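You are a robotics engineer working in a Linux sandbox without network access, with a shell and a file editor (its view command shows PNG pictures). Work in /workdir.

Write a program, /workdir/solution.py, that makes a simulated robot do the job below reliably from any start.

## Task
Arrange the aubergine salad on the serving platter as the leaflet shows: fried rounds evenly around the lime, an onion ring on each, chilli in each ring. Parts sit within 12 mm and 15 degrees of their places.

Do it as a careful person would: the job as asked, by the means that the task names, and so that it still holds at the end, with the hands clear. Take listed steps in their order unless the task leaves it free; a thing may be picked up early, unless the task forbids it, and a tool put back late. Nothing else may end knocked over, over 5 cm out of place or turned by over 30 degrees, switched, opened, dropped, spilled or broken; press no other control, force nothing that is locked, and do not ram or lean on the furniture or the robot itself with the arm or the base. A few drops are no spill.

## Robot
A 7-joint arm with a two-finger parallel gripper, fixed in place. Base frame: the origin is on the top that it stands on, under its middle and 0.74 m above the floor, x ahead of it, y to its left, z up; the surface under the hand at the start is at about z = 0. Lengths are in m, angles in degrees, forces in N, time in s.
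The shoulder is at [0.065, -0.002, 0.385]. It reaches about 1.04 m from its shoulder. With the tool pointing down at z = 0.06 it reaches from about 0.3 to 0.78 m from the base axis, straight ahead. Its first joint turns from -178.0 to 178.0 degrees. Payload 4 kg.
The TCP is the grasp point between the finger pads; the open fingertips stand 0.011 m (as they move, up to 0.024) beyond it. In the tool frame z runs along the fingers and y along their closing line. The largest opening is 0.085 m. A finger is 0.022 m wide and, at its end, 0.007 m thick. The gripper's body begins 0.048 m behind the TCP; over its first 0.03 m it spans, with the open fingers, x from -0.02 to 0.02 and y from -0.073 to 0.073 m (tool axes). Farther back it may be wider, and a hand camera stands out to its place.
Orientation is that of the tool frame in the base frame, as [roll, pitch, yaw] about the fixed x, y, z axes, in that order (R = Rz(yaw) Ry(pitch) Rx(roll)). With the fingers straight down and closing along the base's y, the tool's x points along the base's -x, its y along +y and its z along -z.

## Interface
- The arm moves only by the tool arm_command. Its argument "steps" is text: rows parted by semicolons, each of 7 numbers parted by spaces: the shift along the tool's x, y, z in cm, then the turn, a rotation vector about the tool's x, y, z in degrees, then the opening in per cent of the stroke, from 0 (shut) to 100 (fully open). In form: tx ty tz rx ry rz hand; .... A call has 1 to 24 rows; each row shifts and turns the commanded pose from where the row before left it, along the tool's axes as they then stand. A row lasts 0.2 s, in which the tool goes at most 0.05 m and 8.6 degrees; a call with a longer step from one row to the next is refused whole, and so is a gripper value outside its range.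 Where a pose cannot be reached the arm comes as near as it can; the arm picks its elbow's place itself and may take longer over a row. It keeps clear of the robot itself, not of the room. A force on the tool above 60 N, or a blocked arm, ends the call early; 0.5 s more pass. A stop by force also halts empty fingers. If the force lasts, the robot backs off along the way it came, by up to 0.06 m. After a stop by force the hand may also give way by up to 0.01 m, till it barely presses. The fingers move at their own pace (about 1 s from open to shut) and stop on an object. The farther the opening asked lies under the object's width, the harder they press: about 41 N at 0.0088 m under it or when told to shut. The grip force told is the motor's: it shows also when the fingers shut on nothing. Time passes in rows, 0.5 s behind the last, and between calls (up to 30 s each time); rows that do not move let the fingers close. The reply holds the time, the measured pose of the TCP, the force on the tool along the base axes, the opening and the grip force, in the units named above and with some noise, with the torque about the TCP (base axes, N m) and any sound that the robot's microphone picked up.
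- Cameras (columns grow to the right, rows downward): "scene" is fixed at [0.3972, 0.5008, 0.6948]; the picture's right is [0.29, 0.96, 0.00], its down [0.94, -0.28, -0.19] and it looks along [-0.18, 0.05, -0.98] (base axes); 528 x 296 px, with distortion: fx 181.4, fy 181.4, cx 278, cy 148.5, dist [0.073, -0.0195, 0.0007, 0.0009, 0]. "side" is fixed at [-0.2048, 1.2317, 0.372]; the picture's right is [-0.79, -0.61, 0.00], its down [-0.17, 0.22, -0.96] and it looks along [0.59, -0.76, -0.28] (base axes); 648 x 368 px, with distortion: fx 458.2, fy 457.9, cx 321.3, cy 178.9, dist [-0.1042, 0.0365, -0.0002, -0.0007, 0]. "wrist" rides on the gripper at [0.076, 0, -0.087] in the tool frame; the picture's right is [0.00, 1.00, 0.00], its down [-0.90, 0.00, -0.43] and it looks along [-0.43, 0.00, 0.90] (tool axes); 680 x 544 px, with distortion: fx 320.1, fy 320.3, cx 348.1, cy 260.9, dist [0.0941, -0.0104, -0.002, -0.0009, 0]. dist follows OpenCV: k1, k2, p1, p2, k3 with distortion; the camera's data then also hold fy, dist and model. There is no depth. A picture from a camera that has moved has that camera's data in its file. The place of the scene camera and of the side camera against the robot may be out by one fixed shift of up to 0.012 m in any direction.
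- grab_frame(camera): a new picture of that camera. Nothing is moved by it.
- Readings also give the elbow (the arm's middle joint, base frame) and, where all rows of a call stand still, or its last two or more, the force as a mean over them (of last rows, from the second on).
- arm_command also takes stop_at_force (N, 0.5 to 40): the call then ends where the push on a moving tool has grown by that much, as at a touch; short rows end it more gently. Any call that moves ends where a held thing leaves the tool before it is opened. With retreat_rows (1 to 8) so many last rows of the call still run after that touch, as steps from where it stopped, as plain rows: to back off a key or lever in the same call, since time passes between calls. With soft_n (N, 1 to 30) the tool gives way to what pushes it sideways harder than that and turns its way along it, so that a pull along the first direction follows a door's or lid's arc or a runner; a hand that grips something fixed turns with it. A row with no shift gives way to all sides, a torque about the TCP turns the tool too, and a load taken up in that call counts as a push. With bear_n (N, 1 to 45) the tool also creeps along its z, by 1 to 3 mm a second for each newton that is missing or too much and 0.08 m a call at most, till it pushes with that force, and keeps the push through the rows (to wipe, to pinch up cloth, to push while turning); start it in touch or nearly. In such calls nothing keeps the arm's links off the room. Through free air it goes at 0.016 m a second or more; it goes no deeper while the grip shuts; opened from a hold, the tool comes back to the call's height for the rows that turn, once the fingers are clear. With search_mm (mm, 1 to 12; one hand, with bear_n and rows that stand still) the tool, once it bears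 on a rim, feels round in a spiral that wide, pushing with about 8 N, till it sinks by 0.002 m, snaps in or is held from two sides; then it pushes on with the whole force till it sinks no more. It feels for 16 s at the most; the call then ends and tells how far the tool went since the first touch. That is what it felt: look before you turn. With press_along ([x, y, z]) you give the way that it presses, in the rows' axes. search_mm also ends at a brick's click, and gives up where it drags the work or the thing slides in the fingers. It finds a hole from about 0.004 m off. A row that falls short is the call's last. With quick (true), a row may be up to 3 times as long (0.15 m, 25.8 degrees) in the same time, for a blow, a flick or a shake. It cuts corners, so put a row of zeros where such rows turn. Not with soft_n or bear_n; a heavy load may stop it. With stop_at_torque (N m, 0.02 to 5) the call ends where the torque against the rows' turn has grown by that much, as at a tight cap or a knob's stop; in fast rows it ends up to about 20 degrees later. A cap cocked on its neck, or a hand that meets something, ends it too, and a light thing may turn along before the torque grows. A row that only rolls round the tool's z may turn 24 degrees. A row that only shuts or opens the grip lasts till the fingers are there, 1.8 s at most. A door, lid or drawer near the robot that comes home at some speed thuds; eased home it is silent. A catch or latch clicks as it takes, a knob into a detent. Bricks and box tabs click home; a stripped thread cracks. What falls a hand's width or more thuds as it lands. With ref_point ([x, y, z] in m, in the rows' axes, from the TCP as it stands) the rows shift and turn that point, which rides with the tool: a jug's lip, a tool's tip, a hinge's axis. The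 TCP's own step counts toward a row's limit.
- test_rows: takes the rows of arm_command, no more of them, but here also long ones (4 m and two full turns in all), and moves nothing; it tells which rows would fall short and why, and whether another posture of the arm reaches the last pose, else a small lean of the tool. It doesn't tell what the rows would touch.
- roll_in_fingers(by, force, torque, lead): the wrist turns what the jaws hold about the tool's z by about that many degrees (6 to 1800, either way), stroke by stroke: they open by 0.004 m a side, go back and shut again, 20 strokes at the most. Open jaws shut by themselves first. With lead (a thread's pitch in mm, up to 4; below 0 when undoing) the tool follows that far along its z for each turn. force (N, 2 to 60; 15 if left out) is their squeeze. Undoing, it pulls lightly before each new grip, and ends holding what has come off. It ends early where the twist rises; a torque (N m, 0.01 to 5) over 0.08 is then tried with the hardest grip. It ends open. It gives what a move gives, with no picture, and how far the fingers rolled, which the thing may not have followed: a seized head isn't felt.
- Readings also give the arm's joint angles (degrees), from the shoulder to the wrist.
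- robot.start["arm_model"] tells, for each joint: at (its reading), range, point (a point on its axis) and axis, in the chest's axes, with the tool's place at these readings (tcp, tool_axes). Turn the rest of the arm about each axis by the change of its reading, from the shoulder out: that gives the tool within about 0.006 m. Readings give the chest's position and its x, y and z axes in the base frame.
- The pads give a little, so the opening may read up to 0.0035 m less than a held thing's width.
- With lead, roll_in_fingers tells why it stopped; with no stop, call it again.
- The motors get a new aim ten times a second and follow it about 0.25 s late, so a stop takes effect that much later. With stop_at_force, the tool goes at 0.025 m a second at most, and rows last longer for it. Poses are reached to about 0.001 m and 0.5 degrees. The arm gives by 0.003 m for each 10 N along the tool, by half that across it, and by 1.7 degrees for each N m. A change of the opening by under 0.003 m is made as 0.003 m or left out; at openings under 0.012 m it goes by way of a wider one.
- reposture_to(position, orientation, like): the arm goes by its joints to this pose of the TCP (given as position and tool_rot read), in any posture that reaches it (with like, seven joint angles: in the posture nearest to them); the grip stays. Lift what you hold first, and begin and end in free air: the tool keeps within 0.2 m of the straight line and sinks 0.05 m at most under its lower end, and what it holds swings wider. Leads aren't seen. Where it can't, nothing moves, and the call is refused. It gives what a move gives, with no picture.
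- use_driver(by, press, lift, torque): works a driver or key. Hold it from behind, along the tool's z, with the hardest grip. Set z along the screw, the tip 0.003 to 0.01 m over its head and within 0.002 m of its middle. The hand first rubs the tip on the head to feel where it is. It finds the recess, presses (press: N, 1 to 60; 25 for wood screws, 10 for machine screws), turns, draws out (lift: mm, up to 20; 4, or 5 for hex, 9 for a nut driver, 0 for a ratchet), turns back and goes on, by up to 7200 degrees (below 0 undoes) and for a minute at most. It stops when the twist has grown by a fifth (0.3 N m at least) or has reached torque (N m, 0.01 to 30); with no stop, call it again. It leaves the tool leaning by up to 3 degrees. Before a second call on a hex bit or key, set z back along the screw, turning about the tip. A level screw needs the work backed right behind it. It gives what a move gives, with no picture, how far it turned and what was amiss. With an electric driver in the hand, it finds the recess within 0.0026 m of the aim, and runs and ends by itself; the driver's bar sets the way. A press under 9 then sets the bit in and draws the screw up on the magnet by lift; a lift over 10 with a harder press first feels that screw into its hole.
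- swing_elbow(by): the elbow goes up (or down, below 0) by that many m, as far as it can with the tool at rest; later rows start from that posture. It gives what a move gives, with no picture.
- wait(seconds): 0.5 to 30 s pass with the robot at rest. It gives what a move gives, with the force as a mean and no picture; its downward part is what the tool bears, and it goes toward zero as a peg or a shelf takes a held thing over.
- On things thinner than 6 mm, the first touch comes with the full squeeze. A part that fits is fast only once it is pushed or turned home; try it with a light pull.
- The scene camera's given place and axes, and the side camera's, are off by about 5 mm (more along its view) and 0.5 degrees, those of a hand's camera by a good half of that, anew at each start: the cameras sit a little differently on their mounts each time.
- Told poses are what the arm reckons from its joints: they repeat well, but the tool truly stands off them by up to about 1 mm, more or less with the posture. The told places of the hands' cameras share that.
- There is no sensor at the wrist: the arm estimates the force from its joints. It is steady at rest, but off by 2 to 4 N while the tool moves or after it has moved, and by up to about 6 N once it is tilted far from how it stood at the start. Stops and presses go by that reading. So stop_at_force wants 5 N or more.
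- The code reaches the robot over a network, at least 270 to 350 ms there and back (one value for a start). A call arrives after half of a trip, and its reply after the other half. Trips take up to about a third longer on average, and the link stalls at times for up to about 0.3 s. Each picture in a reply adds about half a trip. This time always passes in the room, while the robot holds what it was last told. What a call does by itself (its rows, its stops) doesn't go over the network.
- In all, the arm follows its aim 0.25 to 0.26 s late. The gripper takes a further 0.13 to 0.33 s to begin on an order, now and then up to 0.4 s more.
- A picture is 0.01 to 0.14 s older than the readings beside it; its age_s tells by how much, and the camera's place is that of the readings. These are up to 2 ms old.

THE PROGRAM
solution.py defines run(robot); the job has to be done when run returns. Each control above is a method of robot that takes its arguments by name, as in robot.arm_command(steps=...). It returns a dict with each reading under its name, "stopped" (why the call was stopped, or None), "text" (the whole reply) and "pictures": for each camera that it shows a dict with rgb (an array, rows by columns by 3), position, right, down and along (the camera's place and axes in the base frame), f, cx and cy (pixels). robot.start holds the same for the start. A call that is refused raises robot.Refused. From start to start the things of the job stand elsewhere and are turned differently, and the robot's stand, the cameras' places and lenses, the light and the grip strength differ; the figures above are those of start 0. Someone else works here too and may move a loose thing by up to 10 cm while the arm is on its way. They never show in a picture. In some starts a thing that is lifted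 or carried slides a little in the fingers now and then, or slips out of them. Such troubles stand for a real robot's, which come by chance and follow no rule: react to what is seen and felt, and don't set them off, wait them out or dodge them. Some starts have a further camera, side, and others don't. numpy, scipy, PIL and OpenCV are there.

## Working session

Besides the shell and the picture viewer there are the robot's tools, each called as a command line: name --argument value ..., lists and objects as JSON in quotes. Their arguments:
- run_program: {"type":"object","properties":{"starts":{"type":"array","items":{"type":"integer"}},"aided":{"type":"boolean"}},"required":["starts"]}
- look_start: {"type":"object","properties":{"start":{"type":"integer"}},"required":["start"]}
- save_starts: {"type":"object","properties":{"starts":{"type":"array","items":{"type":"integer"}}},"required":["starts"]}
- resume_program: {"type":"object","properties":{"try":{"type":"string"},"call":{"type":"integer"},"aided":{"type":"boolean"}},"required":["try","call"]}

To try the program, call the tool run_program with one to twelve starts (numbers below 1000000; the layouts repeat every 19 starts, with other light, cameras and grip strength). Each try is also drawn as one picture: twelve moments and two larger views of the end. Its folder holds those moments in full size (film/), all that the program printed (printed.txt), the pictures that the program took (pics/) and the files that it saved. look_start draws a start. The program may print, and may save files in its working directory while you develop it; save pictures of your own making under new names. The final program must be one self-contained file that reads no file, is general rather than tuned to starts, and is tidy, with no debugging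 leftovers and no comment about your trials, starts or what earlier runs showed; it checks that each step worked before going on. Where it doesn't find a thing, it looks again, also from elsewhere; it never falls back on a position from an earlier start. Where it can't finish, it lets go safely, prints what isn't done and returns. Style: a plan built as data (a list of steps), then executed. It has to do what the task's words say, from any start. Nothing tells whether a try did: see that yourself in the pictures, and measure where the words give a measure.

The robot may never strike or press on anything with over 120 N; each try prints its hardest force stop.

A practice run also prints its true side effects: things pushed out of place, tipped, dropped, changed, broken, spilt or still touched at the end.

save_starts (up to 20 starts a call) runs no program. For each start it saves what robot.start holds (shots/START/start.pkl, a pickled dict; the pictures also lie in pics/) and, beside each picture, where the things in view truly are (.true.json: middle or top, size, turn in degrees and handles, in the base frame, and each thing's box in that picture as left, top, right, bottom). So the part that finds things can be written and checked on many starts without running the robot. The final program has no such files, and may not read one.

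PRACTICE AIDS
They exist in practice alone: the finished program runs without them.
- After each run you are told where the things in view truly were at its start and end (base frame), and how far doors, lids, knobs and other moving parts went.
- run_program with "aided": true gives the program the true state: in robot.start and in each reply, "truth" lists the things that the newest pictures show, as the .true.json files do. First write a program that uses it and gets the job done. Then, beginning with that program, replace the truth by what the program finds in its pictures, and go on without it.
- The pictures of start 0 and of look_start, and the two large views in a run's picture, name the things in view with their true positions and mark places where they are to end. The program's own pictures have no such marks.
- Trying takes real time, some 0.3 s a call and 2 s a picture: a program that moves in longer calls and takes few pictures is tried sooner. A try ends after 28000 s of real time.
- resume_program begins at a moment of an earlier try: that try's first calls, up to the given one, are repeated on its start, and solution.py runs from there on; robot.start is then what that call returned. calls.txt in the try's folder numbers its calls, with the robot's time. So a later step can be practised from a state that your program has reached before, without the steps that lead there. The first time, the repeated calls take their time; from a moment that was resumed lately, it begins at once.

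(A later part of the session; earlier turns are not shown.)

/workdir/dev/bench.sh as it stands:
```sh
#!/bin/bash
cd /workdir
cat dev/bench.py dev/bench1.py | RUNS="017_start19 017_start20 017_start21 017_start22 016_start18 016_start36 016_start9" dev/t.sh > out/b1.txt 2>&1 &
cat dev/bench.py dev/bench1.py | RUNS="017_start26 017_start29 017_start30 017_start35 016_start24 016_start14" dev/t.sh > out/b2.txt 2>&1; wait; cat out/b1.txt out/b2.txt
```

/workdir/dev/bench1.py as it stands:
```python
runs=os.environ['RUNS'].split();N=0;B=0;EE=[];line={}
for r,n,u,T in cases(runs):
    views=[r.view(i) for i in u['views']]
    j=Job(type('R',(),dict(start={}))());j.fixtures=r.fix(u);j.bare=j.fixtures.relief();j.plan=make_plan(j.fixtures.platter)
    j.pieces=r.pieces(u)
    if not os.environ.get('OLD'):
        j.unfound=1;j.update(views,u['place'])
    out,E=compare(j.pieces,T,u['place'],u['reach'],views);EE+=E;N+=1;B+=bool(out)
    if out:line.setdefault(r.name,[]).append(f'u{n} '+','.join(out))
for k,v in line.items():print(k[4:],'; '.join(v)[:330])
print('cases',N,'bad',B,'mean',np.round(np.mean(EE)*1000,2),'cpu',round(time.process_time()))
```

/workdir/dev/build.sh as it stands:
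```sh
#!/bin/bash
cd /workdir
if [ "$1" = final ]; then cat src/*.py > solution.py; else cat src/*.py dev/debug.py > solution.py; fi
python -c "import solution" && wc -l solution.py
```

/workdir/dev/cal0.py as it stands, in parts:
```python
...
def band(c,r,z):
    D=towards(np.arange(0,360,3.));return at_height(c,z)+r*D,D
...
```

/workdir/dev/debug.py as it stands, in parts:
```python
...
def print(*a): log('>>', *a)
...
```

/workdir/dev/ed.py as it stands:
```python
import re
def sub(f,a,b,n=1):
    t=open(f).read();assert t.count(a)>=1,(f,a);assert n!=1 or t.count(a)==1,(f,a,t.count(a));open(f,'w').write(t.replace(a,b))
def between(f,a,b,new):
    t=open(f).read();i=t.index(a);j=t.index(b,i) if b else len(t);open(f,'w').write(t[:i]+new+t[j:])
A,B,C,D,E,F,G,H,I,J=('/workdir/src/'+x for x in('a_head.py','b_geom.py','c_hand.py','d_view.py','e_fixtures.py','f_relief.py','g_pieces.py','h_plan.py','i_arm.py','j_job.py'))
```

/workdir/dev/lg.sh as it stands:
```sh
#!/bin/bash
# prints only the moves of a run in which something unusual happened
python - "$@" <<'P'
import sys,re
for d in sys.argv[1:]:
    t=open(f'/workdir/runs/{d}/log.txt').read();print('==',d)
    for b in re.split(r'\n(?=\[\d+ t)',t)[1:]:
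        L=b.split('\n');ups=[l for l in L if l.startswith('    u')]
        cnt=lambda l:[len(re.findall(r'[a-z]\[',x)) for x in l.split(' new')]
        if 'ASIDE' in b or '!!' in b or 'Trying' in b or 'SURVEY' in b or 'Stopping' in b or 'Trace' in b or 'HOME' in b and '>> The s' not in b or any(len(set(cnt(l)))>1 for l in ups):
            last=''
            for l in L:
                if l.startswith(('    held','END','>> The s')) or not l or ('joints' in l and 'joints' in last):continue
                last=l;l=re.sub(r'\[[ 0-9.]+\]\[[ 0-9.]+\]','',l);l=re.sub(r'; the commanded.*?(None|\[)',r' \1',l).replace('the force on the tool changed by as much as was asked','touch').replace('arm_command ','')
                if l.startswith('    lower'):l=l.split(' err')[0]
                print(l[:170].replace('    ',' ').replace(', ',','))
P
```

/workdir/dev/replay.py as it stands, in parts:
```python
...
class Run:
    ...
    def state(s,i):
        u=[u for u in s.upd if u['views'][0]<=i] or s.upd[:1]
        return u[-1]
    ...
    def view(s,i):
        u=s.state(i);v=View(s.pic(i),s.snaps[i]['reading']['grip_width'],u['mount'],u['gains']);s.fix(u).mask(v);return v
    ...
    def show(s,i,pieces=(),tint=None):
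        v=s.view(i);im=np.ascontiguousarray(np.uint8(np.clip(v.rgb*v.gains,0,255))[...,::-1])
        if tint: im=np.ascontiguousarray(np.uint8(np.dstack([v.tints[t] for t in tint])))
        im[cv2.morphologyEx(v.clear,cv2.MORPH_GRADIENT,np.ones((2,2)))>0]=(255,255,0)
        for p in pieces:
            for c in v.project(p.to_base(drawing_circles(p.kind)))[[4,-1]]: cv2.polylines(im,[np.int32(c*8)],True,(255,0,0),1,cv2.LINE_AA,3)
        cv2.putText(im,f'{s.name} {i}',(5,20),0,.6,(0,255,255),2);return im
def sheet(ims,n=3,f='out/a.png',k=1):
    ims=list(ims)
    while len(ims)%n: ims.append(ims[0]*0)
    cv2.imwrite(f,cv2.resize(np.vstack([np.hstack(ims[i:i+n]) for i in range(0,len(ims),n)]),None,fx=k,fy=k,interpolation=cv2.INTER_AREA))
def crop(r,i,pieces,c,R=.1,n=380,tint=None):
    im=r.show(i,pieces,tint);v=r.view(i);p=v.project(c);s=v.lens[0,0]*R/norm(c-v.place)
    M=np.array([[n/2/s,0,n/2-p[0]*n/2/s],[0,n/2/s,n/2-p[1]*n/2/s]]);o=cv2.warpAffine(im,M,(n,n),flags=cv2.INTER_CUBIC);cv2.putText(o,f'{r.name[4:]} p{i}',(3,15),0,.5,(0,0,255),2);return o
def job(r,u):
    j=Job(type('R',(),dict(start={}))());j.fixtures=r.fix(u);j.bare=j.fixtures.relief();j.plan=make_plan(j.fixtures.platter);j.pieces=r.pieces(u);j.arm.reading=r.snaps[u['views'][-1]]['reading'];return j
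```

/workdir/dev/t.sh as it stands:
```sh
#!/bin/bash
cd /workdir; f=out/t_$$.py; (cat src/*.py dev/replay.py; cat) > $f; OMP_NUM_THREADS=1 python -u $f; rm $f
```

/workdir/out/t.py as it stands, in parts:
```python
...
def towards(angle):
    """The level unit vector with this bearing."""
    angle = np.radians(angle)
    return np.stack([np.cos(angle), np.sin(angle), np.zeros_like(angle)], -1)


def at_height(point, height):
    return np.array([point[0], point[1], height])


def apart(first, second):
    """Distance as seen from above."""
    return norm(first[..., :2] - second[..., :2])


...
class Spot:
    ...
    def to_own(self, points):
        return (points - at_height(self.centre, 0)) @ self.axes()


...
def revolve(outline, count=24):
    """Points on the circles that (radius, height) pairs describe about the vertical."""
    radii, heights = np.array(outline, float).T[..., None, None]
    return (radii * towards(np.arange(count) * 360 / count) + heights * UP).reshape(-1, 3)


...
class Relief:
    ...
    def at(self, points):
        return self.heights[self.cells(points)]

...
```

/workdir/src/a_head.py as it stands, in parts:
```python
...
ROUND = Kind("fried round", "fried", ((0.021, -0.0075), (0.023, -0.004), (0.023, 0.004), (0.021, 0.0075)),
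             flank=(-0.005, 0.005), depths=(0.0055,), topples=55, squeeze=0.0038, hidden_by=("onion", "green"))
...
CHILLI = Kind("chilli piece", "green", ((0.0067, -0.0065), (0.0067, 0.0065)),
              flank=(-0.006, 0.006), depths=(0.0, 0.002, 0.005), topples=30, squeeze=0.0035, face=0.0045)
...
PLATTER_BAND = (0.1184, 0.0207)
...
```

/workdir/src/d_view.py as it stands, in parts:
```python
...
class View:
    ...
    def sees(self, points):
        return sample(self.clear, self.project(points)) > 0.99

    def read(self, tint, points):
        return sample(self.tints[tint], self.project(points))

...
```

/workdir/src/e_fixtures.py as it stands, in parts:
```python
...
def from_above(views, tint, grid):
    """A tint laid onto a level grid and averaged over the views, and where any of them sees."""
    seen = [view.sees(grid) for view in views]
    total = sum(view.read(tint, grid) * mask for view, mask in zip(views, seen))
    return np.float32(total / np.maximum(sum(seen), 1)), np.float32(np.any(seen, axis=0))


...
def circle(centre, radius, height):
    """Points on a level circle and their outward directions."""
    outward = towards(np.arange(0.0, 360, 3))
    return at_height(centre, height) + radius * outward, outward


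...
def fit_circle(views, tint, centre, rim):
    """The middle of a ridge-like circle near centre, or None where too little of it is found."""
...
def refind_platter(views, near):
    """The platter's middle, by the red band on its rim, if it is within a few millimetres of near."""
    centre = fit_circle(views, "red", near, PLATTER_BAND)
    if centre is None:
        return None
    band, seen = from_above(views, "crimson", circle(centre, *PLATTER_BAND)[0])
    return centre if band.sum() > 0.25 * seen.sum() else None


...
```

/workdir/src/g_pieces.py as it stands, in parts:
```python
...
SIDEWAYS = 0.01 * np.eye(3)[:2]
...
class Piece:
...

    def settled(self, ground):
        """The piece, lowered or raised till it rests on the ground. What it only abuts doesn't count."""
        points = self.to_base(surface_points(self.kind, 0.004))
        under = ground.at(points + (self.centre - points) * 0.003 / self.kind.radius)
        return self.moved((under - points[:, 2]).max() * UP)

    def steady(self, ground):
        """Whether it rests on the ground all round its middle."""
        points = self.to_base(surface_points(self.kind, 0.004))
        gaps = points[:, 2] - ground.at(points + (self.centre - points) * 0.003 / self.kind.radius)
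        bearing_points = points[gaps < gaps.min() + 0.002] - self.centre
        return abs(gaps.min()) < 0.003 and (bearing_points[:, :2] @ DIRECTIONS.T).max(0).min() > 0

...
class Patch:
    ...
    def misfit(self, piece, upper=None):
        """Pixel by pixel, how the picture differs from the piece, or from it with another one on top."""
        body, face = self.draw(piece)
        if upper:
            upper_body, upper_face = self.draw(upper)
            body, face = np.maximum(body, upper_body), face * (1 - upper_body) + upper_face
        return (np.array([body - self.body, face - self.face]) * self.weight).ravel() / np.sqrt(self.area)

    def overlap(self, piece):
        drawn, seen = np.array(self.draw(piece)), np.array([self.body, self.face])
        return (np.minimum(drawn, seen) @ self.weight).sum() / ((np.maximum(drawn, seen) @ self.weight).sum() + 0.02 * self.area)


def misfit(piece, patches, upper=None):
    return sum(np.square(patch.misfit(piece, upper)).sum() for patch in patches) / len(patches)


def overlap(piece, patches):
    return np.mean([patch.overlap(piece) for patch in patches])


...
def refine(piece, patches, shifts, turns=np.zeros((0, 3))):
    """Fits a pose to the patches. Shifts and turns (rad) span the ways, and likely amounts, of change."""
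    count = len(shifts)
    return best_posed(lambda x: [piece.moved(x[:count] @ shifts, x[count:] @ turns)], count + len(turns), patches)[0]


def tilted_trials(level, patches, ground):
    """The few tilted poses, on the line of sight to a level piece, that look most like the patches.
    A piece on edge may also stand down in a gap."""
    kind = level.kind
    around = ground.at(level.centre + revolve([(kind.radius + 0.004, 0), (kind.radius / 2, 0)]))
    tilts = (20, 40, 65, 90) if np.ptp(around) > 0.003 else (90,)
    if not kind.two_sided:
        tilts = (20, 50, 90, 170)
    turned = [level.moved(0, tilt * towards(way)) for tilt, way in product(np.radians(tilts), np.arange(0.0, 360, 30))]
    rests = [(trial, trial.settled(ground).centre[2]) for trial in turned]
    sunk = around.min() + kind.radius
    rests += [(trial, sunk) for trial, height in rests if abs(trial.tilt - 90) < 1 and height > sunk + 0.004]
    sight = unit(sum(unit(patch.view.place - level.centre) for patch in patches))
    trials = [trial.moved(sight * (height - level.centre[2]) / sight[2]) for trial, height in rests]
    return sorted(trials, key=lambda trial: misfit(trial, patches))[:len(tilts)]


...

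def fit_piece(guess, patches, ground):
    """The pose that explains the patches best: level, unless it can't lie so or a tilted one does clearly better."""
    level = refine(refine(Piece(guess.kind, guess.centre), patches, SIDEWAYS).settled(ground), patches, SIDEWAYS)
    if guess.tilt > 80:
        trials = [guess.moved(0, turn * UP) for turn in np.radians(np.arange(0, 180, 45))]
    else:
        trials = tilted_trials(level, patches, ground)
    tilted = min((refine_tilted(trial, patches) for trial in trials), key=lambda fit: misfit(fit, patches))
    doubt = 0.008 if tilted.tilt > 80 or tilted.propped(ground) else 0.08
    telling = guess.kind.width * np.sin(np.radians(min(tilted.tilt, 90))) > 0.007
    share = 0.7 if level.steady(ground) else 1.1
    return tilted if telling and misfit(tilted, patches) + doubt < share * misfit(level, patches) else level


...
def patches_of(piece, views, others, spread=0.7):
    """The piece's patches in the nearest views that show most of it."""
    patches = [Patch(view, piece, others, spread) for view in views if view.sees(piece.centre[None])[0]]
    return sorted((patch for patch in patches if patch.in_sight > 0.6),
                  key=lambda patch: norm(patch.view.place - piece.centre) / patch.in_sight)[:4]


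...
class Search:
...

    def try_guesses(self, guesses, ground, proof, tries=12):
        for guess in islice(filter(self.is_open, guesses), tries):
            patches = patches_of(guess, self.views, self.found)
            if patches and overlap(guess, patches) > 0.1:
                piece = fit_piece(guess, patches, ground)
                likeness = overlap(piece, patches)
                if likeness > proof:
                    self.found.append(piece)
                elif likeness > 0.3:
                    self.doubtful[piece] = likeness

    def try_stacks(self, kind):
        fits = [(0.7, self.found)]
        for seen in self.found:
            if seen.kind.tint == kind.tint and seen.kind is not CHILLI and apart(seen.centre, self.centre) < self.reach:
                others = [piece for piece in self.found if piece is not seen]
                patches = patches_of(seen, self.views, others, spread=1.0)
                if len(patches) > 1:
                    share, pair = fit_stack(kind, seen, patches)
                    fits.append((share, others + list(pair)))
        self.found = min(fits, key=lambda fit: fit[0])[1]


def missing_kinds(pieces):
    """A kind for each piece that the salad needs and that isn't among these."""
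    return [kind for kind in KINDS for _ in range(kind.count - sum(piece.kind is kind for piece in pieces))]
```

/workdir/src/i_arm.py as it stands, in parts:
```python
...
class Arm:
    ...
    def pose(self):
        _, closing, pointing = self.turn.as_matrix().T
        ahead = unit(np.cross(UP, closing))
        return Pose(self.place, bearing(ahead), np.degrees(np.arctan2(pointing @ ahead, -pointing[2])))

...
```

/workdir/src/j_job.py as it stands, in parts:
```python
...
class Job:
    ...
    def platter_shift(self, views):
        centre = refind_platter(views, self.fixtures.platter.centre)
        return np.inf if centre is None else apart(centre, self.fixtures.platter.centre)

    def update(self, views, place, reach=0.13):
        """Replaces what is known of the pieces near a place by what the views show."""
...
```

```bash
cd /workdir; ls runs/023_start41; dev/lg.sh 023_start41 023_start43 023_start46 023_start47 023_start39 023_start40 | cut -c1-190
```

```text
calls.txt
dbg.pkl
film
film.png
log.txt
pics
printed.txt
solution.py
== 023_start41
[56 t136] fried round at 234 degrees: fried[-105,33,20]t0 direct cost 3.0 lean 15 tw 0 z 38.4
 lower lean 15 tw 0 z 38.4
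 lower lean 20 tw 23 z 36.0
 u6 [24,25] gone fried[-38,332,19]t5 new fried[-37,333,14]t0 fried[-88,239,44]t68
[75 t177] fried round at 90 degrees: fried[-88,239,44]t68 direct cost 10.7 lean 65 tw -10 z 57.6
 u7 [26,27] gone fried[-88,239,44]t68 new
>> Trying again: the piece isn't where it was.
[127 t286] fried round at 18 degrees: fried[-176,-149,19]t40 direct cost 3.1 lean -15 tw 17 z 38.6
 u14 [44,45] gone fried[-176,-149,19]t40 chilli[-150,-80,9]t73 new fried[-174,-148,22]t0 chilli[-150,-79,7]t90
 lower lean -10 tw 17 z 40.1
>> Trying again: the piece didn't come up.
 u15 [46,47] gone new fried[-175,-151,14]t29
[145 t324] fried round at 18 degrees: fried[-175,-151,14]t29 direct cost 5.7 lean -30 tw 24 z 35.5
 u17 [50,51] gone fried[-175,-151,14]t29 chilli[-151,-79,7]t90 new fried[-175,-149,22]t0 chilli[-150,-79,7]t90
 lower lean -5 tw -27 z 41.2
>> Trying again: the piece didn't come up.
 HOME [16,42,-4,131,4,11,-31]
 u18 [52,53] gone new fried[-176,-152,8]t0
[242 t538] onion ring at 306 degrees: onion[-91,-37,17]t0 direct cost 2.2 lean 5 tw 0 z 38.4
 u28 [80,81] gone chilli[-149,-79,7]t90 new chilli[-152,-80,7]t90
 lower lean 5 tw 0 z 38.4
 lower lean 5 tw -10 z 48.7
 u29 [84,85] gone new fried[-88,239,44]t68
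[261 t580] onion ring at 18 degrees: fried[-88,239,44]t68 ASIDE cost 3.9 lean 25 tw -7 z 63.0
 u30 [86,87] gone fried[-88,239,44]t68 new
>> Trying again: the piece isn't where it was.
 u32 [90,91] gone fried[-35,336,14]t0 new fried[-38,334,14]t0
[275 t608] onion ring at 18 degrees: onion[-23,-86,17]t0 direct cost 2.2 lean 5 tw 0 z 38.4
 lower lean 5 tw 0 z 38.4
 lower lean 5 tw 10 z 48.3
 u34 [96,97] gone new fried[-88,240,44]t68
[294 t650] chilli piece at 162 degrees: fried[-88,240,44]t68 ASIDE cost 6.8 lean 45 tw -8 z 61.7
 u35 [98,99] gone fried[-88,240,44]t68 new
>> Trying again: the piece isn't where it was.
 u37 [102,103] gone fried[-35,336,14]t0 new fried[-38,334,14]t0 fried[-88,239,44]t68
[308 t680] chilli piece at 162 degrees: fried[-88,239,44]t68 ASIDE cost 8.0 lean 20 tw -7 z 62.9
 u38 [104,105] gone fried[-88,239,44]t68 new
>> Trying again: the piece isn't where it was.
 HOME [28,58,-3,77,12,26,-16]
[343 t769] chilli piece at 234 degrees: chilli[36,72,19]t0 direct cost 8.2 lean 15 tw 0 z 41.2
 lower lean 15 tw 0 z 41.2
 lower lean 15 tw -0 z 60.2
 u44 [120,121] gone chilli[-36,332,37]t0 new fried[-88,240,44]t67 chilli[-37,333,27]t0
[362 t814] chilli piece at 90 degrees: fried[-88,240,44]t67 ASIDE cost 10.4 lean 65 tw -10 z 57.6
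 u45 [122,123] gone fried[-88,240,44]t67 new
>> Trying again: the piece isn't where it was.
[376 t846] chilli piece at 90 degrees: chilli[167,-76,6]t0 direct cost 8.3 lean 15 tw -12 z 29.2
 lower lean 15 tw -12 z 29.2
 lower lean 15 tw -0 z 60.2
 u49 [132,133] gone chilli[63,287,37]t0 new fried[-88,239,44]t68 chilli[63,288,27]t0
[395 t891] chilli piece at 306 degrees: fried[-88,239,44]t68 ASIDE cost 10.9 lean 15 tw 5 z 62.6
 u50 [134,135] gone fried[-88,239,44]t68 new
>> Trying again: the piece isn't where it was.
 u52 [138,139] gone new fried[-88,239,44]t68
[409 t921] chilli piece at 306 degrees: fried[-88,239,44]t68 ASIDE cost 11.8 lean 25 tw -32 z 63.0
 u53 [140,141] gone fried[-88,239,44]t68 new
>> Trying again: the piece isn't where it was.
 HOME [43,58,16,80,0,22,-35]
[444 t1000] chilli piece at 18 degrees: chilli[-152,-80,7]t90 ASIDE cost 13.4 lean 45 tw -112 z 27.6
 u58 [152,153] gone chilli[-152,-80,7]t90 new chilli[-152,-78,7]t90
 lower lean 55 tw -102 z 25.5
 lower lean -30 tw -0 z 41.3
 u59 [156,157] gone chilli[41,-40,22]t5 new chilli[41,-39,19]t0
== 023_start43
[151 t338] onion ring at 90 degrees: onion[58,-35,17]t0 direct cost 2.8 lean 30 tw 0 z 39.9
 lower lean 30 tw 0 z 39.9
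 platter shift [53] inf
>> Trying again: the platter isn't where it was.
 lower lean 30 tw 0 z 41.1
[330 t765] chilli piece at 306 degrees: chilli[38,-142,9]t63 ASIDE cost 30.2 lean -30 tw 26 z 33.7
 u34 [108,109] gone chilli[38,-142,9]t63 new chilli[37,-141,11]t75
 lower lean -30 tw 29 z 32.9
 !! 342 stopped in row 13: touch None [0.7,-2.4,0.8]
 lower lean 0 tw -81 z 41.8
 u35 [112,113] gone chilli[-60,-60,19]t90 new chilli[-58,-59,19]t90
[354 t826] chilli piece at 306 degrees: chilli[-58,-59,19]t90 ASIDE cost 12.9 lean -35 tw -64 z 40.9
 lower lean -35 tw -63 z 40.9
 lower lean 30 tw -0 z 41.3
 u38 [121,122] gone chilli[-110,-21,24]t8 new chilli[-113,-31,19]t0
== 023_start46
[305 t694] chilli piece at 306 degrees: chilli[-47,145,7]t90 ASIDE cost 15.4 lean 0 tw 18 z 27.2
 lower lean 0 tw 20 z 27.2
 lower lean 0 tw -0 z 40.1
[328 t743] chilli piece at 306 degrees: chilli[12,-69,19]t90 ASIDE cost 8.5 lean 45 tw -6 z 39.6
 u34 [106,107] gone chilli[12,-69,19]t90 new chilli[11,-69,19]t90
 lower lean -35 tw -66 z 40.9
 lower lean -35 tw -0 z 42.7
 u35 [110,111] gone chilli[11,-71,22]t22 new chilli[10,-71,19]t90
[353 t802] chilli piece at 306 degrees: chilli[10,-71,19]t90 ASIDE cost 12.9 lean -35 tw -64 z 40.9
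 lower lean 60 tw -123 z 36.1
 lower lean -25 tw -0 z 41.5
 u38 [118,119] gone chilli[10,-70,23]t5 new chilli[11,-69,19]t0
== 023_start47
[113 t289] fried round at 306 degrees: fried[-48,-84,20]t0 direct cost 2.6 lean 15 tw 0 z 38.4
 u11 [38,39] gone new chilli[65,-136,6]t0
 lower lean 15 tw 0 z 38.4
 lower lean 15 tw -22 z 35.1
 u12 [42,43] gone fried[-59,263,16]t0 new fried[-58,264,14]t0
[170 t426] onion ring at 234 degrees: onion[28,-53,17]t0 direct cost 2.9 lean 30 tw 0 z 39.9
 u17 [56,57] gone chilli[65,-136,6]t0 new
 lower lean 30 tw 0 z 39.9
 lower lean 30 tw -0 z 50.5
[209 t525] onion ring at 306 degrees: None ASIDE cost inf 
SURVEY u21 pics..75 [1,5,5,5] platter r 0.818 []
== 023_start39
[303 t689] chilli piece at 306 degrees: chilli[-185,-52,7]t90 ASIDE cost 10.1 lean 45 tw -85 z 27.6
 lower lean 45 tw -80 z 27.6
 lower lean -35 tw -0 z 40.9
 u32 [102,103] gone chilli[-20,-81,26]t10 new chilli[-18,-78,19]t0
== 023_start40
[303 t712] chilli piece at 18 degrees: chilli[-153,-117,7]t90 ASIDE cost 16.7 lean 55 tw -139 z 25.5
 lower lean 55 tw -135 z 25.5
 lower lean -35 tw -0 z 40.9
 u32 [102,103] gone chilli[-21,-20,21]t0 new chilli[-20,-20,19]t0
```

View /workdir/runs/023_start45/film.png

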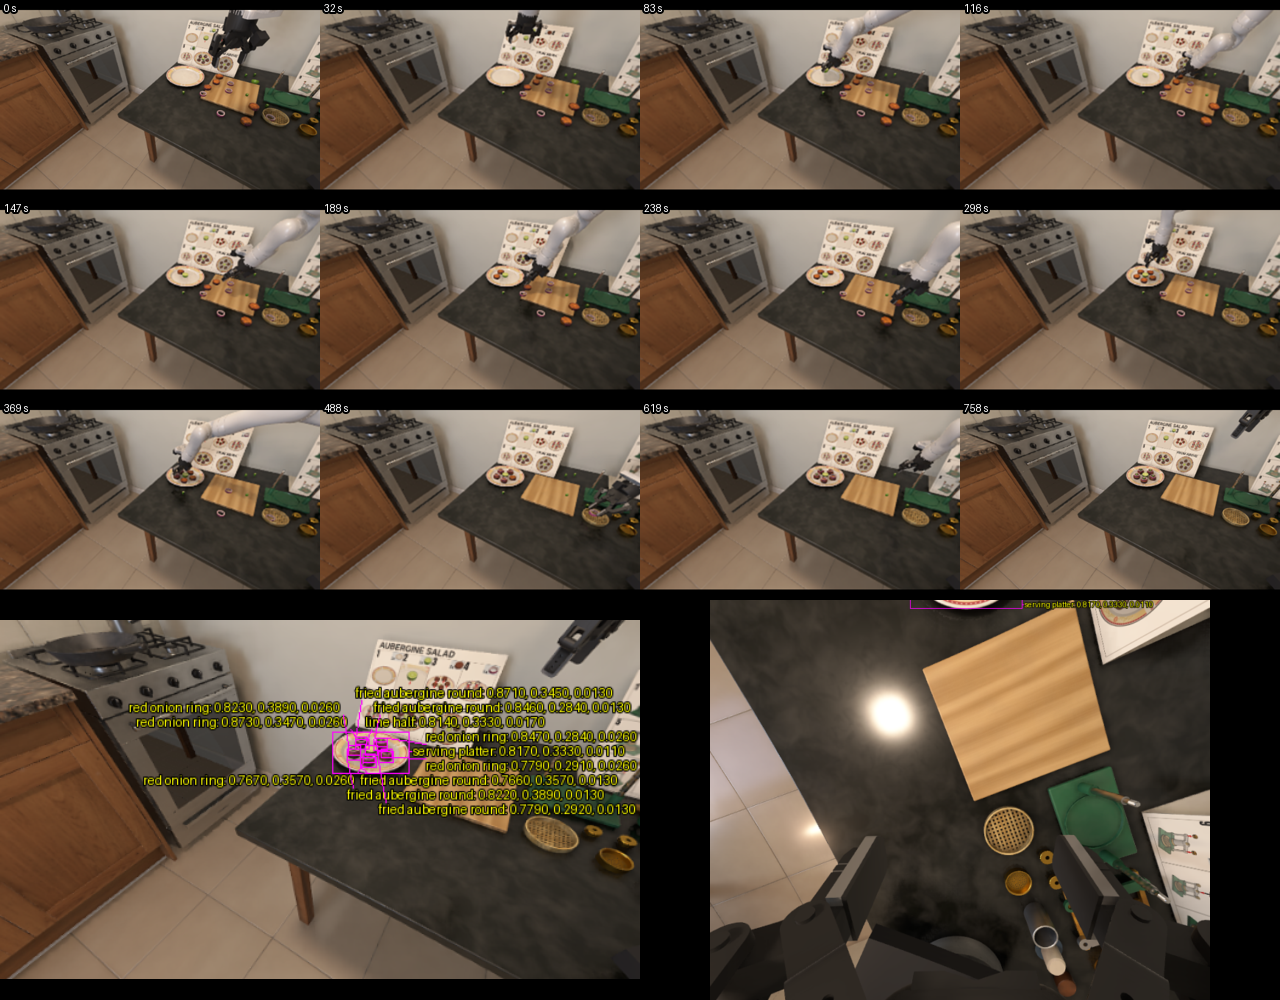

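```bash
cd /workdir && grep -m3 "t68\[" runs/023_start41/log.txt; grep "fried\[-17.*\]t[0-9]*\[" runs/023_start41/log.txt; dev/t.sh <<'P'
r=Run('023_start41');ims=[]
u=r.upd[6];j=job(r,u);p=[p for p in j.pieces if p.kind is ROUND and p.tilt>60][0]
for i in u['views']: ims+=[crop(r,i,[p],p.centre,.07,300),crop(r,i,[p],p.centre,.07,300,('onion','green','fried'))]
for n in (14,17):
    u=r.upd[n];j=job(r,u);p=min(j.pieces,key=lambda p:apart(j.fixtures.board.to_own(p.centre),np.array([-.175,-.15])))
    print(j.fixtures.basket and apart(j.fixtures.basket.centre,p.centre),j.fixtures.basket,p.centre,j.bare.at(p.centre),j.fixtures.board.to_own(j.fixtures.press.centre))
    for i in u['views']: ims+=[crop(r,i,[p],p.centre,.12,300)]
r=Run('023_start43');u=r.upd[34];j=job(r,u)
ims.append(cv2.resize(r.show(53),(300,300)))
ims.append(cv2.resize(r.show(53,(),('onion','red','crimson')),(300,300)))
p=[p for p in j.pieces if p.kind is CHILLI and p.tilt>60][0]
for i in u['views']: ims+=[crop(r,i,[p],p.centre,.07,300)]
sheet(ims,4)
P
```

```text
    u6 [24, 25] gone fried[-38, 332, 19]t5 new fried[-37, 333, 14]t0[0.04][0.89 0.88] fried[-88, 239, 44]t68[0.08][0.46]
    u29 [84, 85] gone new fried[-88, 239, 44]t68[0.07][0.45]
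    u34 [96, 97] gone new fried[-88, 240, 44]t68[0.08][0.47]
    u12 [38, 39] gone fried[-177, -151, 8]t0 chilli[-151, -79, 9]t63 new fried[-176, -149, 19]t40[0.02][0.92] chilli[-150, -80, 9]t73[0.19][0.8  0.74]
    u14 [44, 45] gone fried[-176, -149, 19]t40 chilli[-150, -80, 9]t73 new fried[-174, -148, 22]t0[0.14][0.75 0.89] chilli[-150, -79, 7]t90[0.2][0.76 0.79]
    u15 [46, 47] gone new fried[-175, -151, 14]t29[0.02][0.92 0.93]
    u17 [50, 51] gone fried[-175, -151, 14]t29 chilli[-151, -79, 7]t90 new fried[-175, -149, 22]t0[0.18][0.67 0.89] chilli[-150, -79, 7]t90[0.25][0.68 0.79]
    u18 [52, 53] gone new fried[-176, -152, 8]t0[0.03][0.91 0.91]
0.07486030210712033 Spot(centre=array([0.33, 0.04, 0.  ]), yaw=0.0) [0.33 0.11 0.02] 0.0 [ 0.07 -0.26  0.  ]
0.07515875339471682 Spot(centre=array([0.33, 0.04, 0.  ]), yaw=0.0) [0.33 0.11 0.02] 0.0 [ 0.07 -0.26  0.  ]
```

View /workdir/out/a.png

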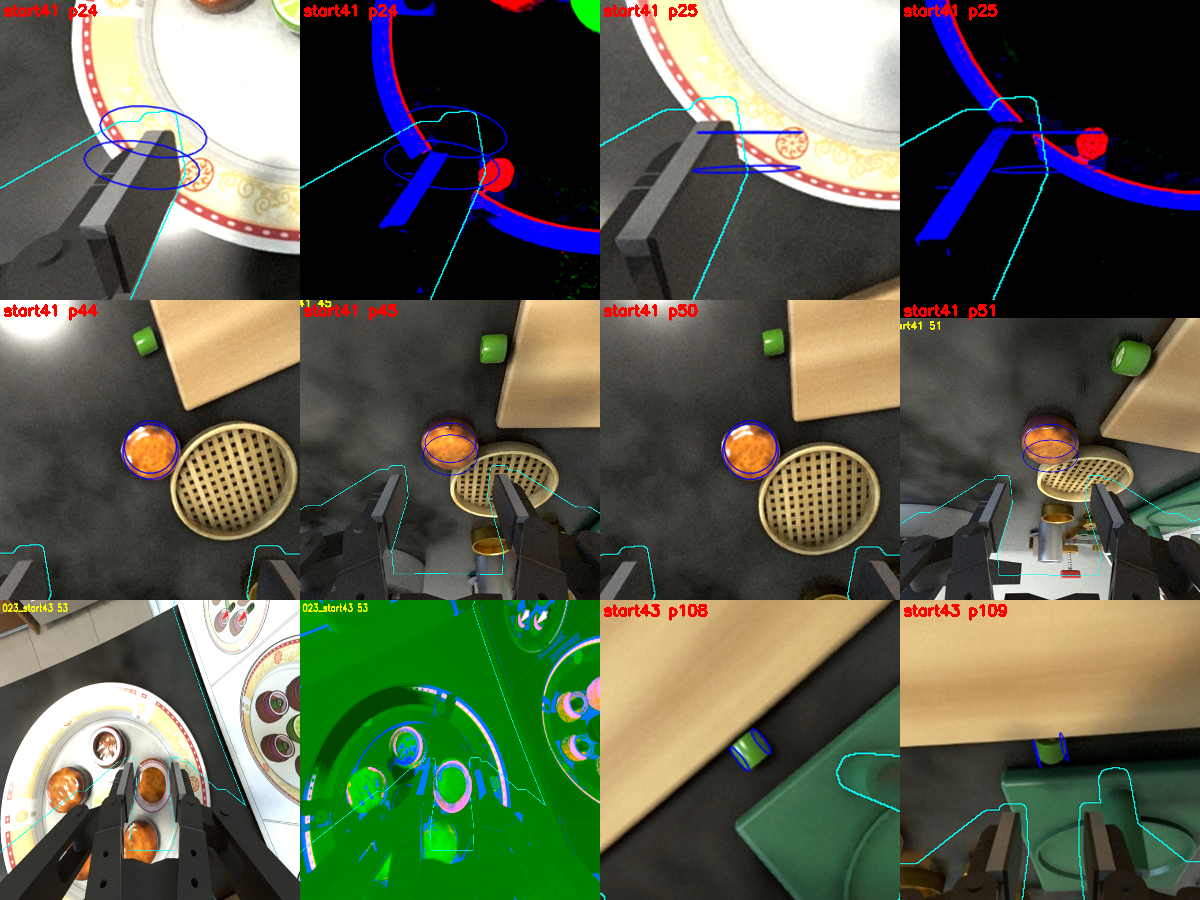

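```bash
cd /workdir && python - <<'P'
exec(open('dev/ed.py').read())
sub(G,'''    def settled(self, ground):''','''    def surroundings(self, ground):
        """Heights of the ground under the piece and close around it."""
        return ground.at(self.centre + revolve([(self.kind.radius + 0.004, 0), (self.kind.radius / 2, 0)]))

    def settled(self, ground):''')
sub(G,'''    kind = level.kind
    around = ground.at(level.centre + revolve([(kind.radius + 0.004, 0), (kind.radius / 2, 0)]))
''','''    kind, around = level.kind, level.surroundings(ground)
''')
sub(G,'''def fit_piece(guess, patches, ground):''','''def fit_level(guess, patches, ground):
    """The best level pose. Where that would hang over an edge, the piece may rather lie at the edge's foot."""
    def fit_from(height):
        start = Piece(guess.kind, at_height(guess.centre, height))
        return refine(refine(start, patches, SIDEWAYS).settled(ground), patches, SIDEWAYS)

    level = fit_from(guess.centre[2])
    if level.steady(ground):
        return level
    lower = fit_from(level.surroundings(ground).min() + guess.kind.half_height)
    return min(level, lower, key=lambda fit: misfit(fit, patches))


def fit_piece(guess, patches, ground):''')
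sub(G,"    level = refine(refine(Piece(guess.kind, guess.centre), patches, SIDEWAYS).settled(ground), patches, SIDEWAYS)\n","    level = fit_level(guess, patches, ground)\n")
sub(G,"likeness = overlap(piece, patches)\n","likeness = overlap(piece, patches) * bool(patches_of(piece, self.views, ()))\n")
sub(E,'''    band, seen = from_above(views, "crimson", circle(centre, *PLATTER_BAND)[0])
    return centre if band.sum() > 0.25 * seen.sum() else None''','''    points, _ = circle(centre, *PLATTER_BAND)
    (band, seen), (glare, _) = (from_above(views, tint, points) for tint in ("crimson", "glare"))
    return centre if band.sum() > 0.25 * (seen - 0.7 * glare).sum() else None''')
P
dev/t.sh <<'P'
def PP(j,p):return p and (p.kind.name[:5],np.round(j.fixtures.board.to_own(p.centre)*1000).tolist(),int(p.tilt))
r=Run('023_start41')
for n in (6,12,14,15,17,29,34):
    u=r.upd[n];j=job(r,r.upd[n-1]);j.update([r.view(i) for i in u['views']],u['place'])
    print(n,[PP(j,p) for p in j.pieces if p.kind is ROUND and (p.tilt>5 or j.fixtures.board.to_own(p.centre)[1]<-.14)])
r=Run('023_start43');u=r.state(53);j=job(r,u);v=[r.view(53)];print(j.platter_shift(v))
c=fit_circle(v,'red',j.fixtures.platter.centre,PLATTER_BAND);print(c-j.fixtures.platter.centre);pts=circle(c,*PLATTER_BAND)[0]
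print([x.sum() for t in('crimson','glare') for x in from_above(v,t,pts)])
P
```

```text
6 [('fried', [-177.0, -151.0, 8.0], 0)]
12 [('fried', [-175.0, -149.0, 19.0], 40)]
14 [('fried', [-174.0, -148.0, 22.0], 0)]
15 [('fried', [-175.0, -151.0, 14.0], 29)]
17 [('fried', [-174.0, -151.0, 13.0], 9)]
29 []
34 []
inf
[-0.    0.01  0.  ]
[np.float32(14.819609), np.float32(63.0), np.float32(0.0), np.float32(63.0)]
```

```bash
cd /workdir && python - <<'P'
exec(open('dev/ed.py').read())
between(E,'def refind_platter','def find_platter','''def refind_platter(views, near):
    """The platter's middle, by the red band on its rim, if it is within a few millimetres of near."""
    def band_shown(middle):
        band, seen = from_above(views, "crimson", circle(middle, *PLATTER_BAND)[0])
        return band.sum() / max(seen.sum(), 12)

    centre = fit_circle(views, "red", near, PLATTER_BAND)
    if centre is None or band_shown(centre) < 0.8 * band_shown(near):
        centre = at_height(near, 0)
    return centre if band_shown(centre) > 0.25 else None


''')
P
dev/t.sh <<'P'
r=Run('023_start43');u=r.state(53);j=job(r,u);v=[r.view(53)];print(j.platter_shift(v),[x.sum() for x in from_above(v,'crimson',circle(j.fixtures.platter.centre,*PLATTER_BAND)[0])])
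# does a wrong belief get noticed?
res=[]
for name in ('023_start43','023_start41','023_start45','023_start38'):
  r=Run(name)
  for i in [h[0] for h in r.held]:
    j=job(r,r.state(i));c=j.fixtures.platter.centre.copy()
    if apart(np.array(r.snaps[i]['reading']['position']),c)>.1:continue
    v=[r.view(i)];row=[j.platter_shift(v)>.004]
    for d in (.008,.015,.03,.08):
        n=0
        for a in range(0,360,60):
            j.fixtures.platter.centre=c+d*towards(float(a));n+=j.platter_shift(v)>.004
        row.append(n/6)
    res.append(row)
print(len(res),np.mean(res,0))
r=Run('023_start41')
for n in (12,14,15):
    u=r.upd[n];j=job(r,u);V=[r.view(i) for i in u['views']]
    p=min(j.pieces,key=lambda p:apart(j.fixtures.board.to_own(p.centre),np.array([-.175,-.15])));pa=patches_of(p,V,())
    a=refine(Piece(ROUND,at_height(p.centre,.0075)),pa,SIDEWAYS);print(len(pa),a.centre*1000,misfit(a,pa),misfit(p,pa),a.settled(j.bare).centre*1000,apart(a.centre,j.fixtures.basket.centre),p.steady(j.bare),p.surroundings(j.bare).min(),p.surroundings(j.bare).max(),j.fixtures.basket.centre*1000)
    print(j.bare.at(a.centre+revolve([(.02,0)]))*1000)
P
```

```text
0.0 [np.float32(26.192158), np.float32(61.0)]
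66 [0.   1.   1.   1.   0.98]
1 [326.68 108.91   7.5 ] 0.10810469963313898 0.09040911174993525 [326.68 108.91  21.75] 0.07170543370279435 False 0.0 0.016 [326.93  37.2    0.  ]
[ 0.  0.  0.  0.  0.  0.  0.  0.  0.  0.  0.  0.  0.  0.  0.  0.  0.  0. 16.  0.  0.  0.  0.  0.]
2 [326.46 109.01   7.5 ] 0.03742709258011835 0.12068532189959283 [326.46 109.01  20.  ] 0.07181285711518583 False 0.0 0.016 [326.93  37.2    0.  ]
[ 0.  0.  0.  0.  0.  0.  0.  0.  0.  0.  0.  0.  0.  0.  0.  0.  0.  0. 16.  0.  0.  0.  0.  0.]
2 [326.83 109.36   7.5 ] 0.03726555421122256 0.0195750326561307 [326.83 109.36  20.  ] 0.07216030522723123 False 0.0 0.016 [326.93  37.2    0.  ]
[ 0.  0.  0.  0.  0.  0.  0.  0.  0.  0.  0.  0.  0.  0.  0.  0.  0.  0. 16.  0.  0.  0.  0.  0.]
```

```bash
cd /workdir && python - <<'P'
exec(open('dev/ed.py').read())
between(G,'def fit_level','def fit_piece','''def fit_level(guess, patches, ground):
    """The best level pose. Where that would hang over an edge, the piece may rather lie at the edge's foot."""
    level = refine(refine(Piece(guess.kind, guess.centre), patches, SIDEWAYS).settled(ground), patches, SIDEWAYS)
    if level.steady(ground):
        return level
    sunk = Piece(guess.kind, at_height(level.centre, level.surroundings(ground).min() + guess.kind.half_height))
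    return min(level, refine(sunk, patches, SIDEWAYS), key=lambda fit: misfit(fit, patches))


''')
P
dev/t.sh <<'P'
def PP(j,p):return p and (p.kind.name[:5],np.round(j.fixtures.board.to_own(p.centre)*1000).tolist(),int(p.tilt))
r=Run('023_start41')
for n in (6,12,14,15,17):
    u=r.upd[n];j=job(r,r.upd[n-1]);j.update([r.view(i) for i in u['views']],u['place'])
    print(n,[PP(j,p) for p in j.pieces if p.kind is ROUND and (p.tilt>5 or j.fixtures.board.to_own(p.centre)[1]<-.14)])
P
timeout 540 dev/bench.sh | cut -c1-260
```

```text
6 [('fried', [-177.0, -151.0, 8.0], 0)]
12 [('fried', [-175.0, -149.0, 19.0], 40)]
14 [('fried', [-175.0, -153.0, 7.0], 0)]
15 [('fried', [-175.0, -151.0, 14.0], 29)]
17 [('fried', [-174.0, -153.0, 7.0], 0)]
start19 u3 fried d6 dz-6 t0/16; u12 fried d12 dz-12 t0/33; u13 fried d5 dz-4 t37/33; u14 fried d12 dz-12 t0/33
start20 u7 fried d4 dz4 t21/24,MISS fried z7 t0
start21 u13 fried d10 dz-9 t0/27; u14 fried d10 dz-9 t0/27; u15 fried d10 dz-9 t0/27
start36 u11 fried d6 dz-6 t0/16; u36 MISS chill z7 t90
cases 74 bad 10 mean 1.65 cpu 134
start26 u28 fried d7 dz1 t0/0,fried d6 dz1 t0/0; u30 fried d6 dz1 t0/0,fried d6 dz1 t0/0; u31 fried d6 dz1 t0/0; u34 fried d6 dz1 t0/0,fried d6 dz1 t0/0
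start29 u12 lime  d6 dz-3 t0/28,fried d6 dz6 t47/28; u13 lime  d4 dz-3 t0/28,fried d4 dz4 t47/28; u14 lime  d4 dz-3 t0/28,fried d5 dz5 t47/28; u18 lime  d6 dz-3 t0/27,fried d3 dz3 t48/27; u34 fried d8 dz2 t0/0
start35 u12 fried d7 dz1 t0/0
start24 u17 chill d3 dz2 t78/90; u19 chill d2 dz1 t63/90
cases 74 bad 12 mean 1.75 cpu 185
```

```bash
cd /workdir && grep -h "^SURVEY u0" runs/023_*/log.txt | cut -c1-150; grep "65, -136" runs/023_start47/log.txt | head -2; dev/t.sh <<'P'
r=Run('023_start47');ims=[]
a=job(r,r.upd[20]);j=job(r,r.upd[21])
p=[p for p in j.pieces if not any(q.kind is p.kind and apart(p.centre,q.centre)<.01 for q in a.pieces)][0];print(p,j.fixtures.board.to_own(p.centre))
V=[r.view(i) for i in r.upd[0]['views']];print([(round(float(q.in_sight),2),round(float(q.overlap(p)),2)) for q in patches_of(p,V,())],[bool(v.sees(p.centre[None])[0]) for v in V])
for i,v in zip(r.upd[0]['views'],V):
    if v.sees(p.centre[None])[0] and len(ims)<8: ims+=[crop(r,i,[p],p.centre,.07,240),crop(r,i,[],p.centre,.07,240,('onion','onion face','fried'))]
u=r.upd[11];j=job(r,u);p=min(j.pieces,key=lambda p:apart(j.fixtures.board.to_own(p.centre),np.array([.065,-.136])))
for i in u['views']: ims+=[crop(r,i,[p],p.centre,.07,240)]
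sheet(ims,5)
P
```

```text
SURVEY u0 pics..7 [1, 5, 5, 5] platter r 0.779 ['fried[-163, 112, 14]t10']
SURVEY u0 pics..7 [1, 5, 5, 5] platter r 0.848 ['fried[-149, 115, 17]t19', 'chilli[-186, -51, 7]t90']
SURVEY u0 pics..7 [1, 5, 5, 5] platter r 0.792 ['onion[-76, -146, 12]t24', 'chilli[-154, -117, 7]t90']
SURVEY u0 pics..7 [1, 5, 5, 5] platter r 0.769 ['chilli[-152, -78, 7]t90']
SURVEY u0 pics..7 [1, 5, 5, 5] platter r 0.762 ['chilli[152, -45, 7]t90']
SURVEY u0 pics..7 [1, 5, 5, 5] platter r 0.832 ['chilli[37, -142, 10]t73']
SURVEY u0 pics..7 [1, 5, 5, 5] platter r 0.811 []
SURVEY u0 pics..7 [1, 5, 5, 5] platter r 0.826 ['lime[153, -102, 16]t40']
SURVEY u0 pics..7 [1, 5, 5, 5] platter r 0.810 ['chilli[-47, 145, 7]t90']
SURVEY u0 pics..7 [1, 5, 4, 5] platter r 0.818 ['fried[154, -32, 15]t16']
    u11 [38, 39] gone new chilli[65, -136, 6]t0[0.52][0.47 0.76]
    u17 [56, 57] gone chilli[65, -136, 6]t0 new
Piece(kind=Kind(name='onion ring', tint='onion', outline=((0.0188, -0.005), (0.0188, 0.005)), flank=(-0.004, 0.005), depths=(0.0045,), topples=55, squeeze=0.0049, face=0.018, hole=0.0147, two_sided=True, hidden_by=('green',), count=5), centre=array([0.52, 0.47, 0.01]), axis=array([0., 0., 1.])) [-0.29  0.19  0.01]
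[(1.0, 0.0), (1.0, 0.69)] [True, False, False, False, True, False, False, False]
```

View /workdir/out/a.png

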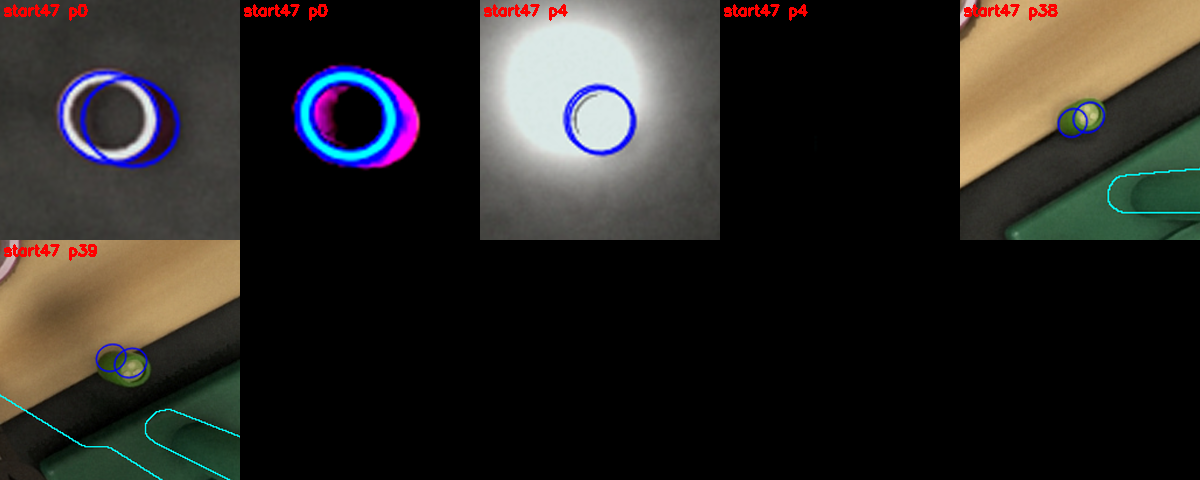

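```bash
cd /workdir && python - <<'P'
exec(open('dev/ed.py').read())
sub(G,'''    sunk = Piece(guess.kind, at_height(level.centre, level.surroundings(ground).min() + guess.kind.half_height))
    return min(level, refine(sunk, patches, SIDEWAYS), key=lambda fit: misfit(fit, patches))
''','''    foot = at_height(level.centre, level.surroundings(ground).min() + guess.kind.half_height)
    sunk = refine(Piece(guess.kind, foot), patches, SIDEWAYS)
    return sunk if misfit(sunk, patches) < 0.45 * misfit(level, patches) else level
''')
between(G,'    def try_guesses','    def try_stacks','''    def try_guesses(self, guesses, ground, proof, tries=12):
        """Keeps the fits that are in sight and look right. A piece beyond its kind's count needs more proof."""
        for guess in islice(filter(self.is_open, guesses), tries):
            patches = patches_of(guess, self.views, self.found)
            if patches and overlap(guess, patches) > 0.1:
                piece = fit_piece(guess, patches, ground)
                likeness = overlap(piece, patches) if patches_of(piece, self.views, ()) else 0
                if likeness > (proof if piece.kind in missing_kinds(self.found) else 1.35 * proof):
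                    self.found.append(piece)
                elif likeness > 0.3:
                    self.doubtful[piece] = likeness

''')
P
dev/t.sh <<'P'
def PP(j,p):return p and (p.kind.name[:5],np.round(j.fixtures.board.to_own(p.centre)*1000).tolist(),int(p.tilt))
r=Run('023_start41')
for n in (14,17):
    u=r.upd[n];j=job(r,r.upd[n-1]);j.update([r.view(i) for i in u['views']],u['place'])
    print(n,[PP(j,p) for p in j.pieces if p.kind is ROUND and (p.tilt>5 or j.fixtures.board.to_own(p.centre)[1]<-.14)])
P
timeout 540 dev/bench.sh | cut -c1-200; dev/build.sh
```

```text
14 [('fried', [-175.0, -153.0, 7.0], 0)]
17 [('fried', [-174.0, -153.0, 7.0], 0)]
start19 u3 fried d6 dz-6 t0/16; u13 fried d5 dz-4 t37/33
start20 u7 fried d4 dz4 t21/24,MISS fried z7 t0
start21 u13 fried d10 dz-9 t0/27; u14 fried d10 dz-9 t0/27; u15 fried d10 dz-9 t0/27
start36 u11 fried d6 dz-6 t0/16; u36 MISS chill z7 t90
cases 74 bad 8 mean 1.6 cpu 117
start26 u28 fried d7 dz1 t0/0,fried d6 dz1 t0/0; u30 fried d6 dz1 t0/0,fried d6 dz1 t0/0; u31 fried d6 dz1 t0/0; u34 fried d6 dz1 t0/0,fried d6 dz1 t0/0
start29 u12 lime  d6 dz-3 t0/28,fried d6 dz6 t47/28; u13 lime  d4 dz-3 t0/28,fried d4 dz4 t46/28; u14 lime  d4 dz-3 t0/28,fried d5 dz5 t47/28; u18 lime  d6 dz-3 t0/27,fried d6 dz6 t47/27; u34 fried d8
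start35 u12 fried d7 dz1 t0/0
start24 u17 chill d3 dz2 t78/90; u19 chill d2 dz1 t63/90
cases 74 bad 12 mean 1.76 cpu 160
1795 solution.py
```

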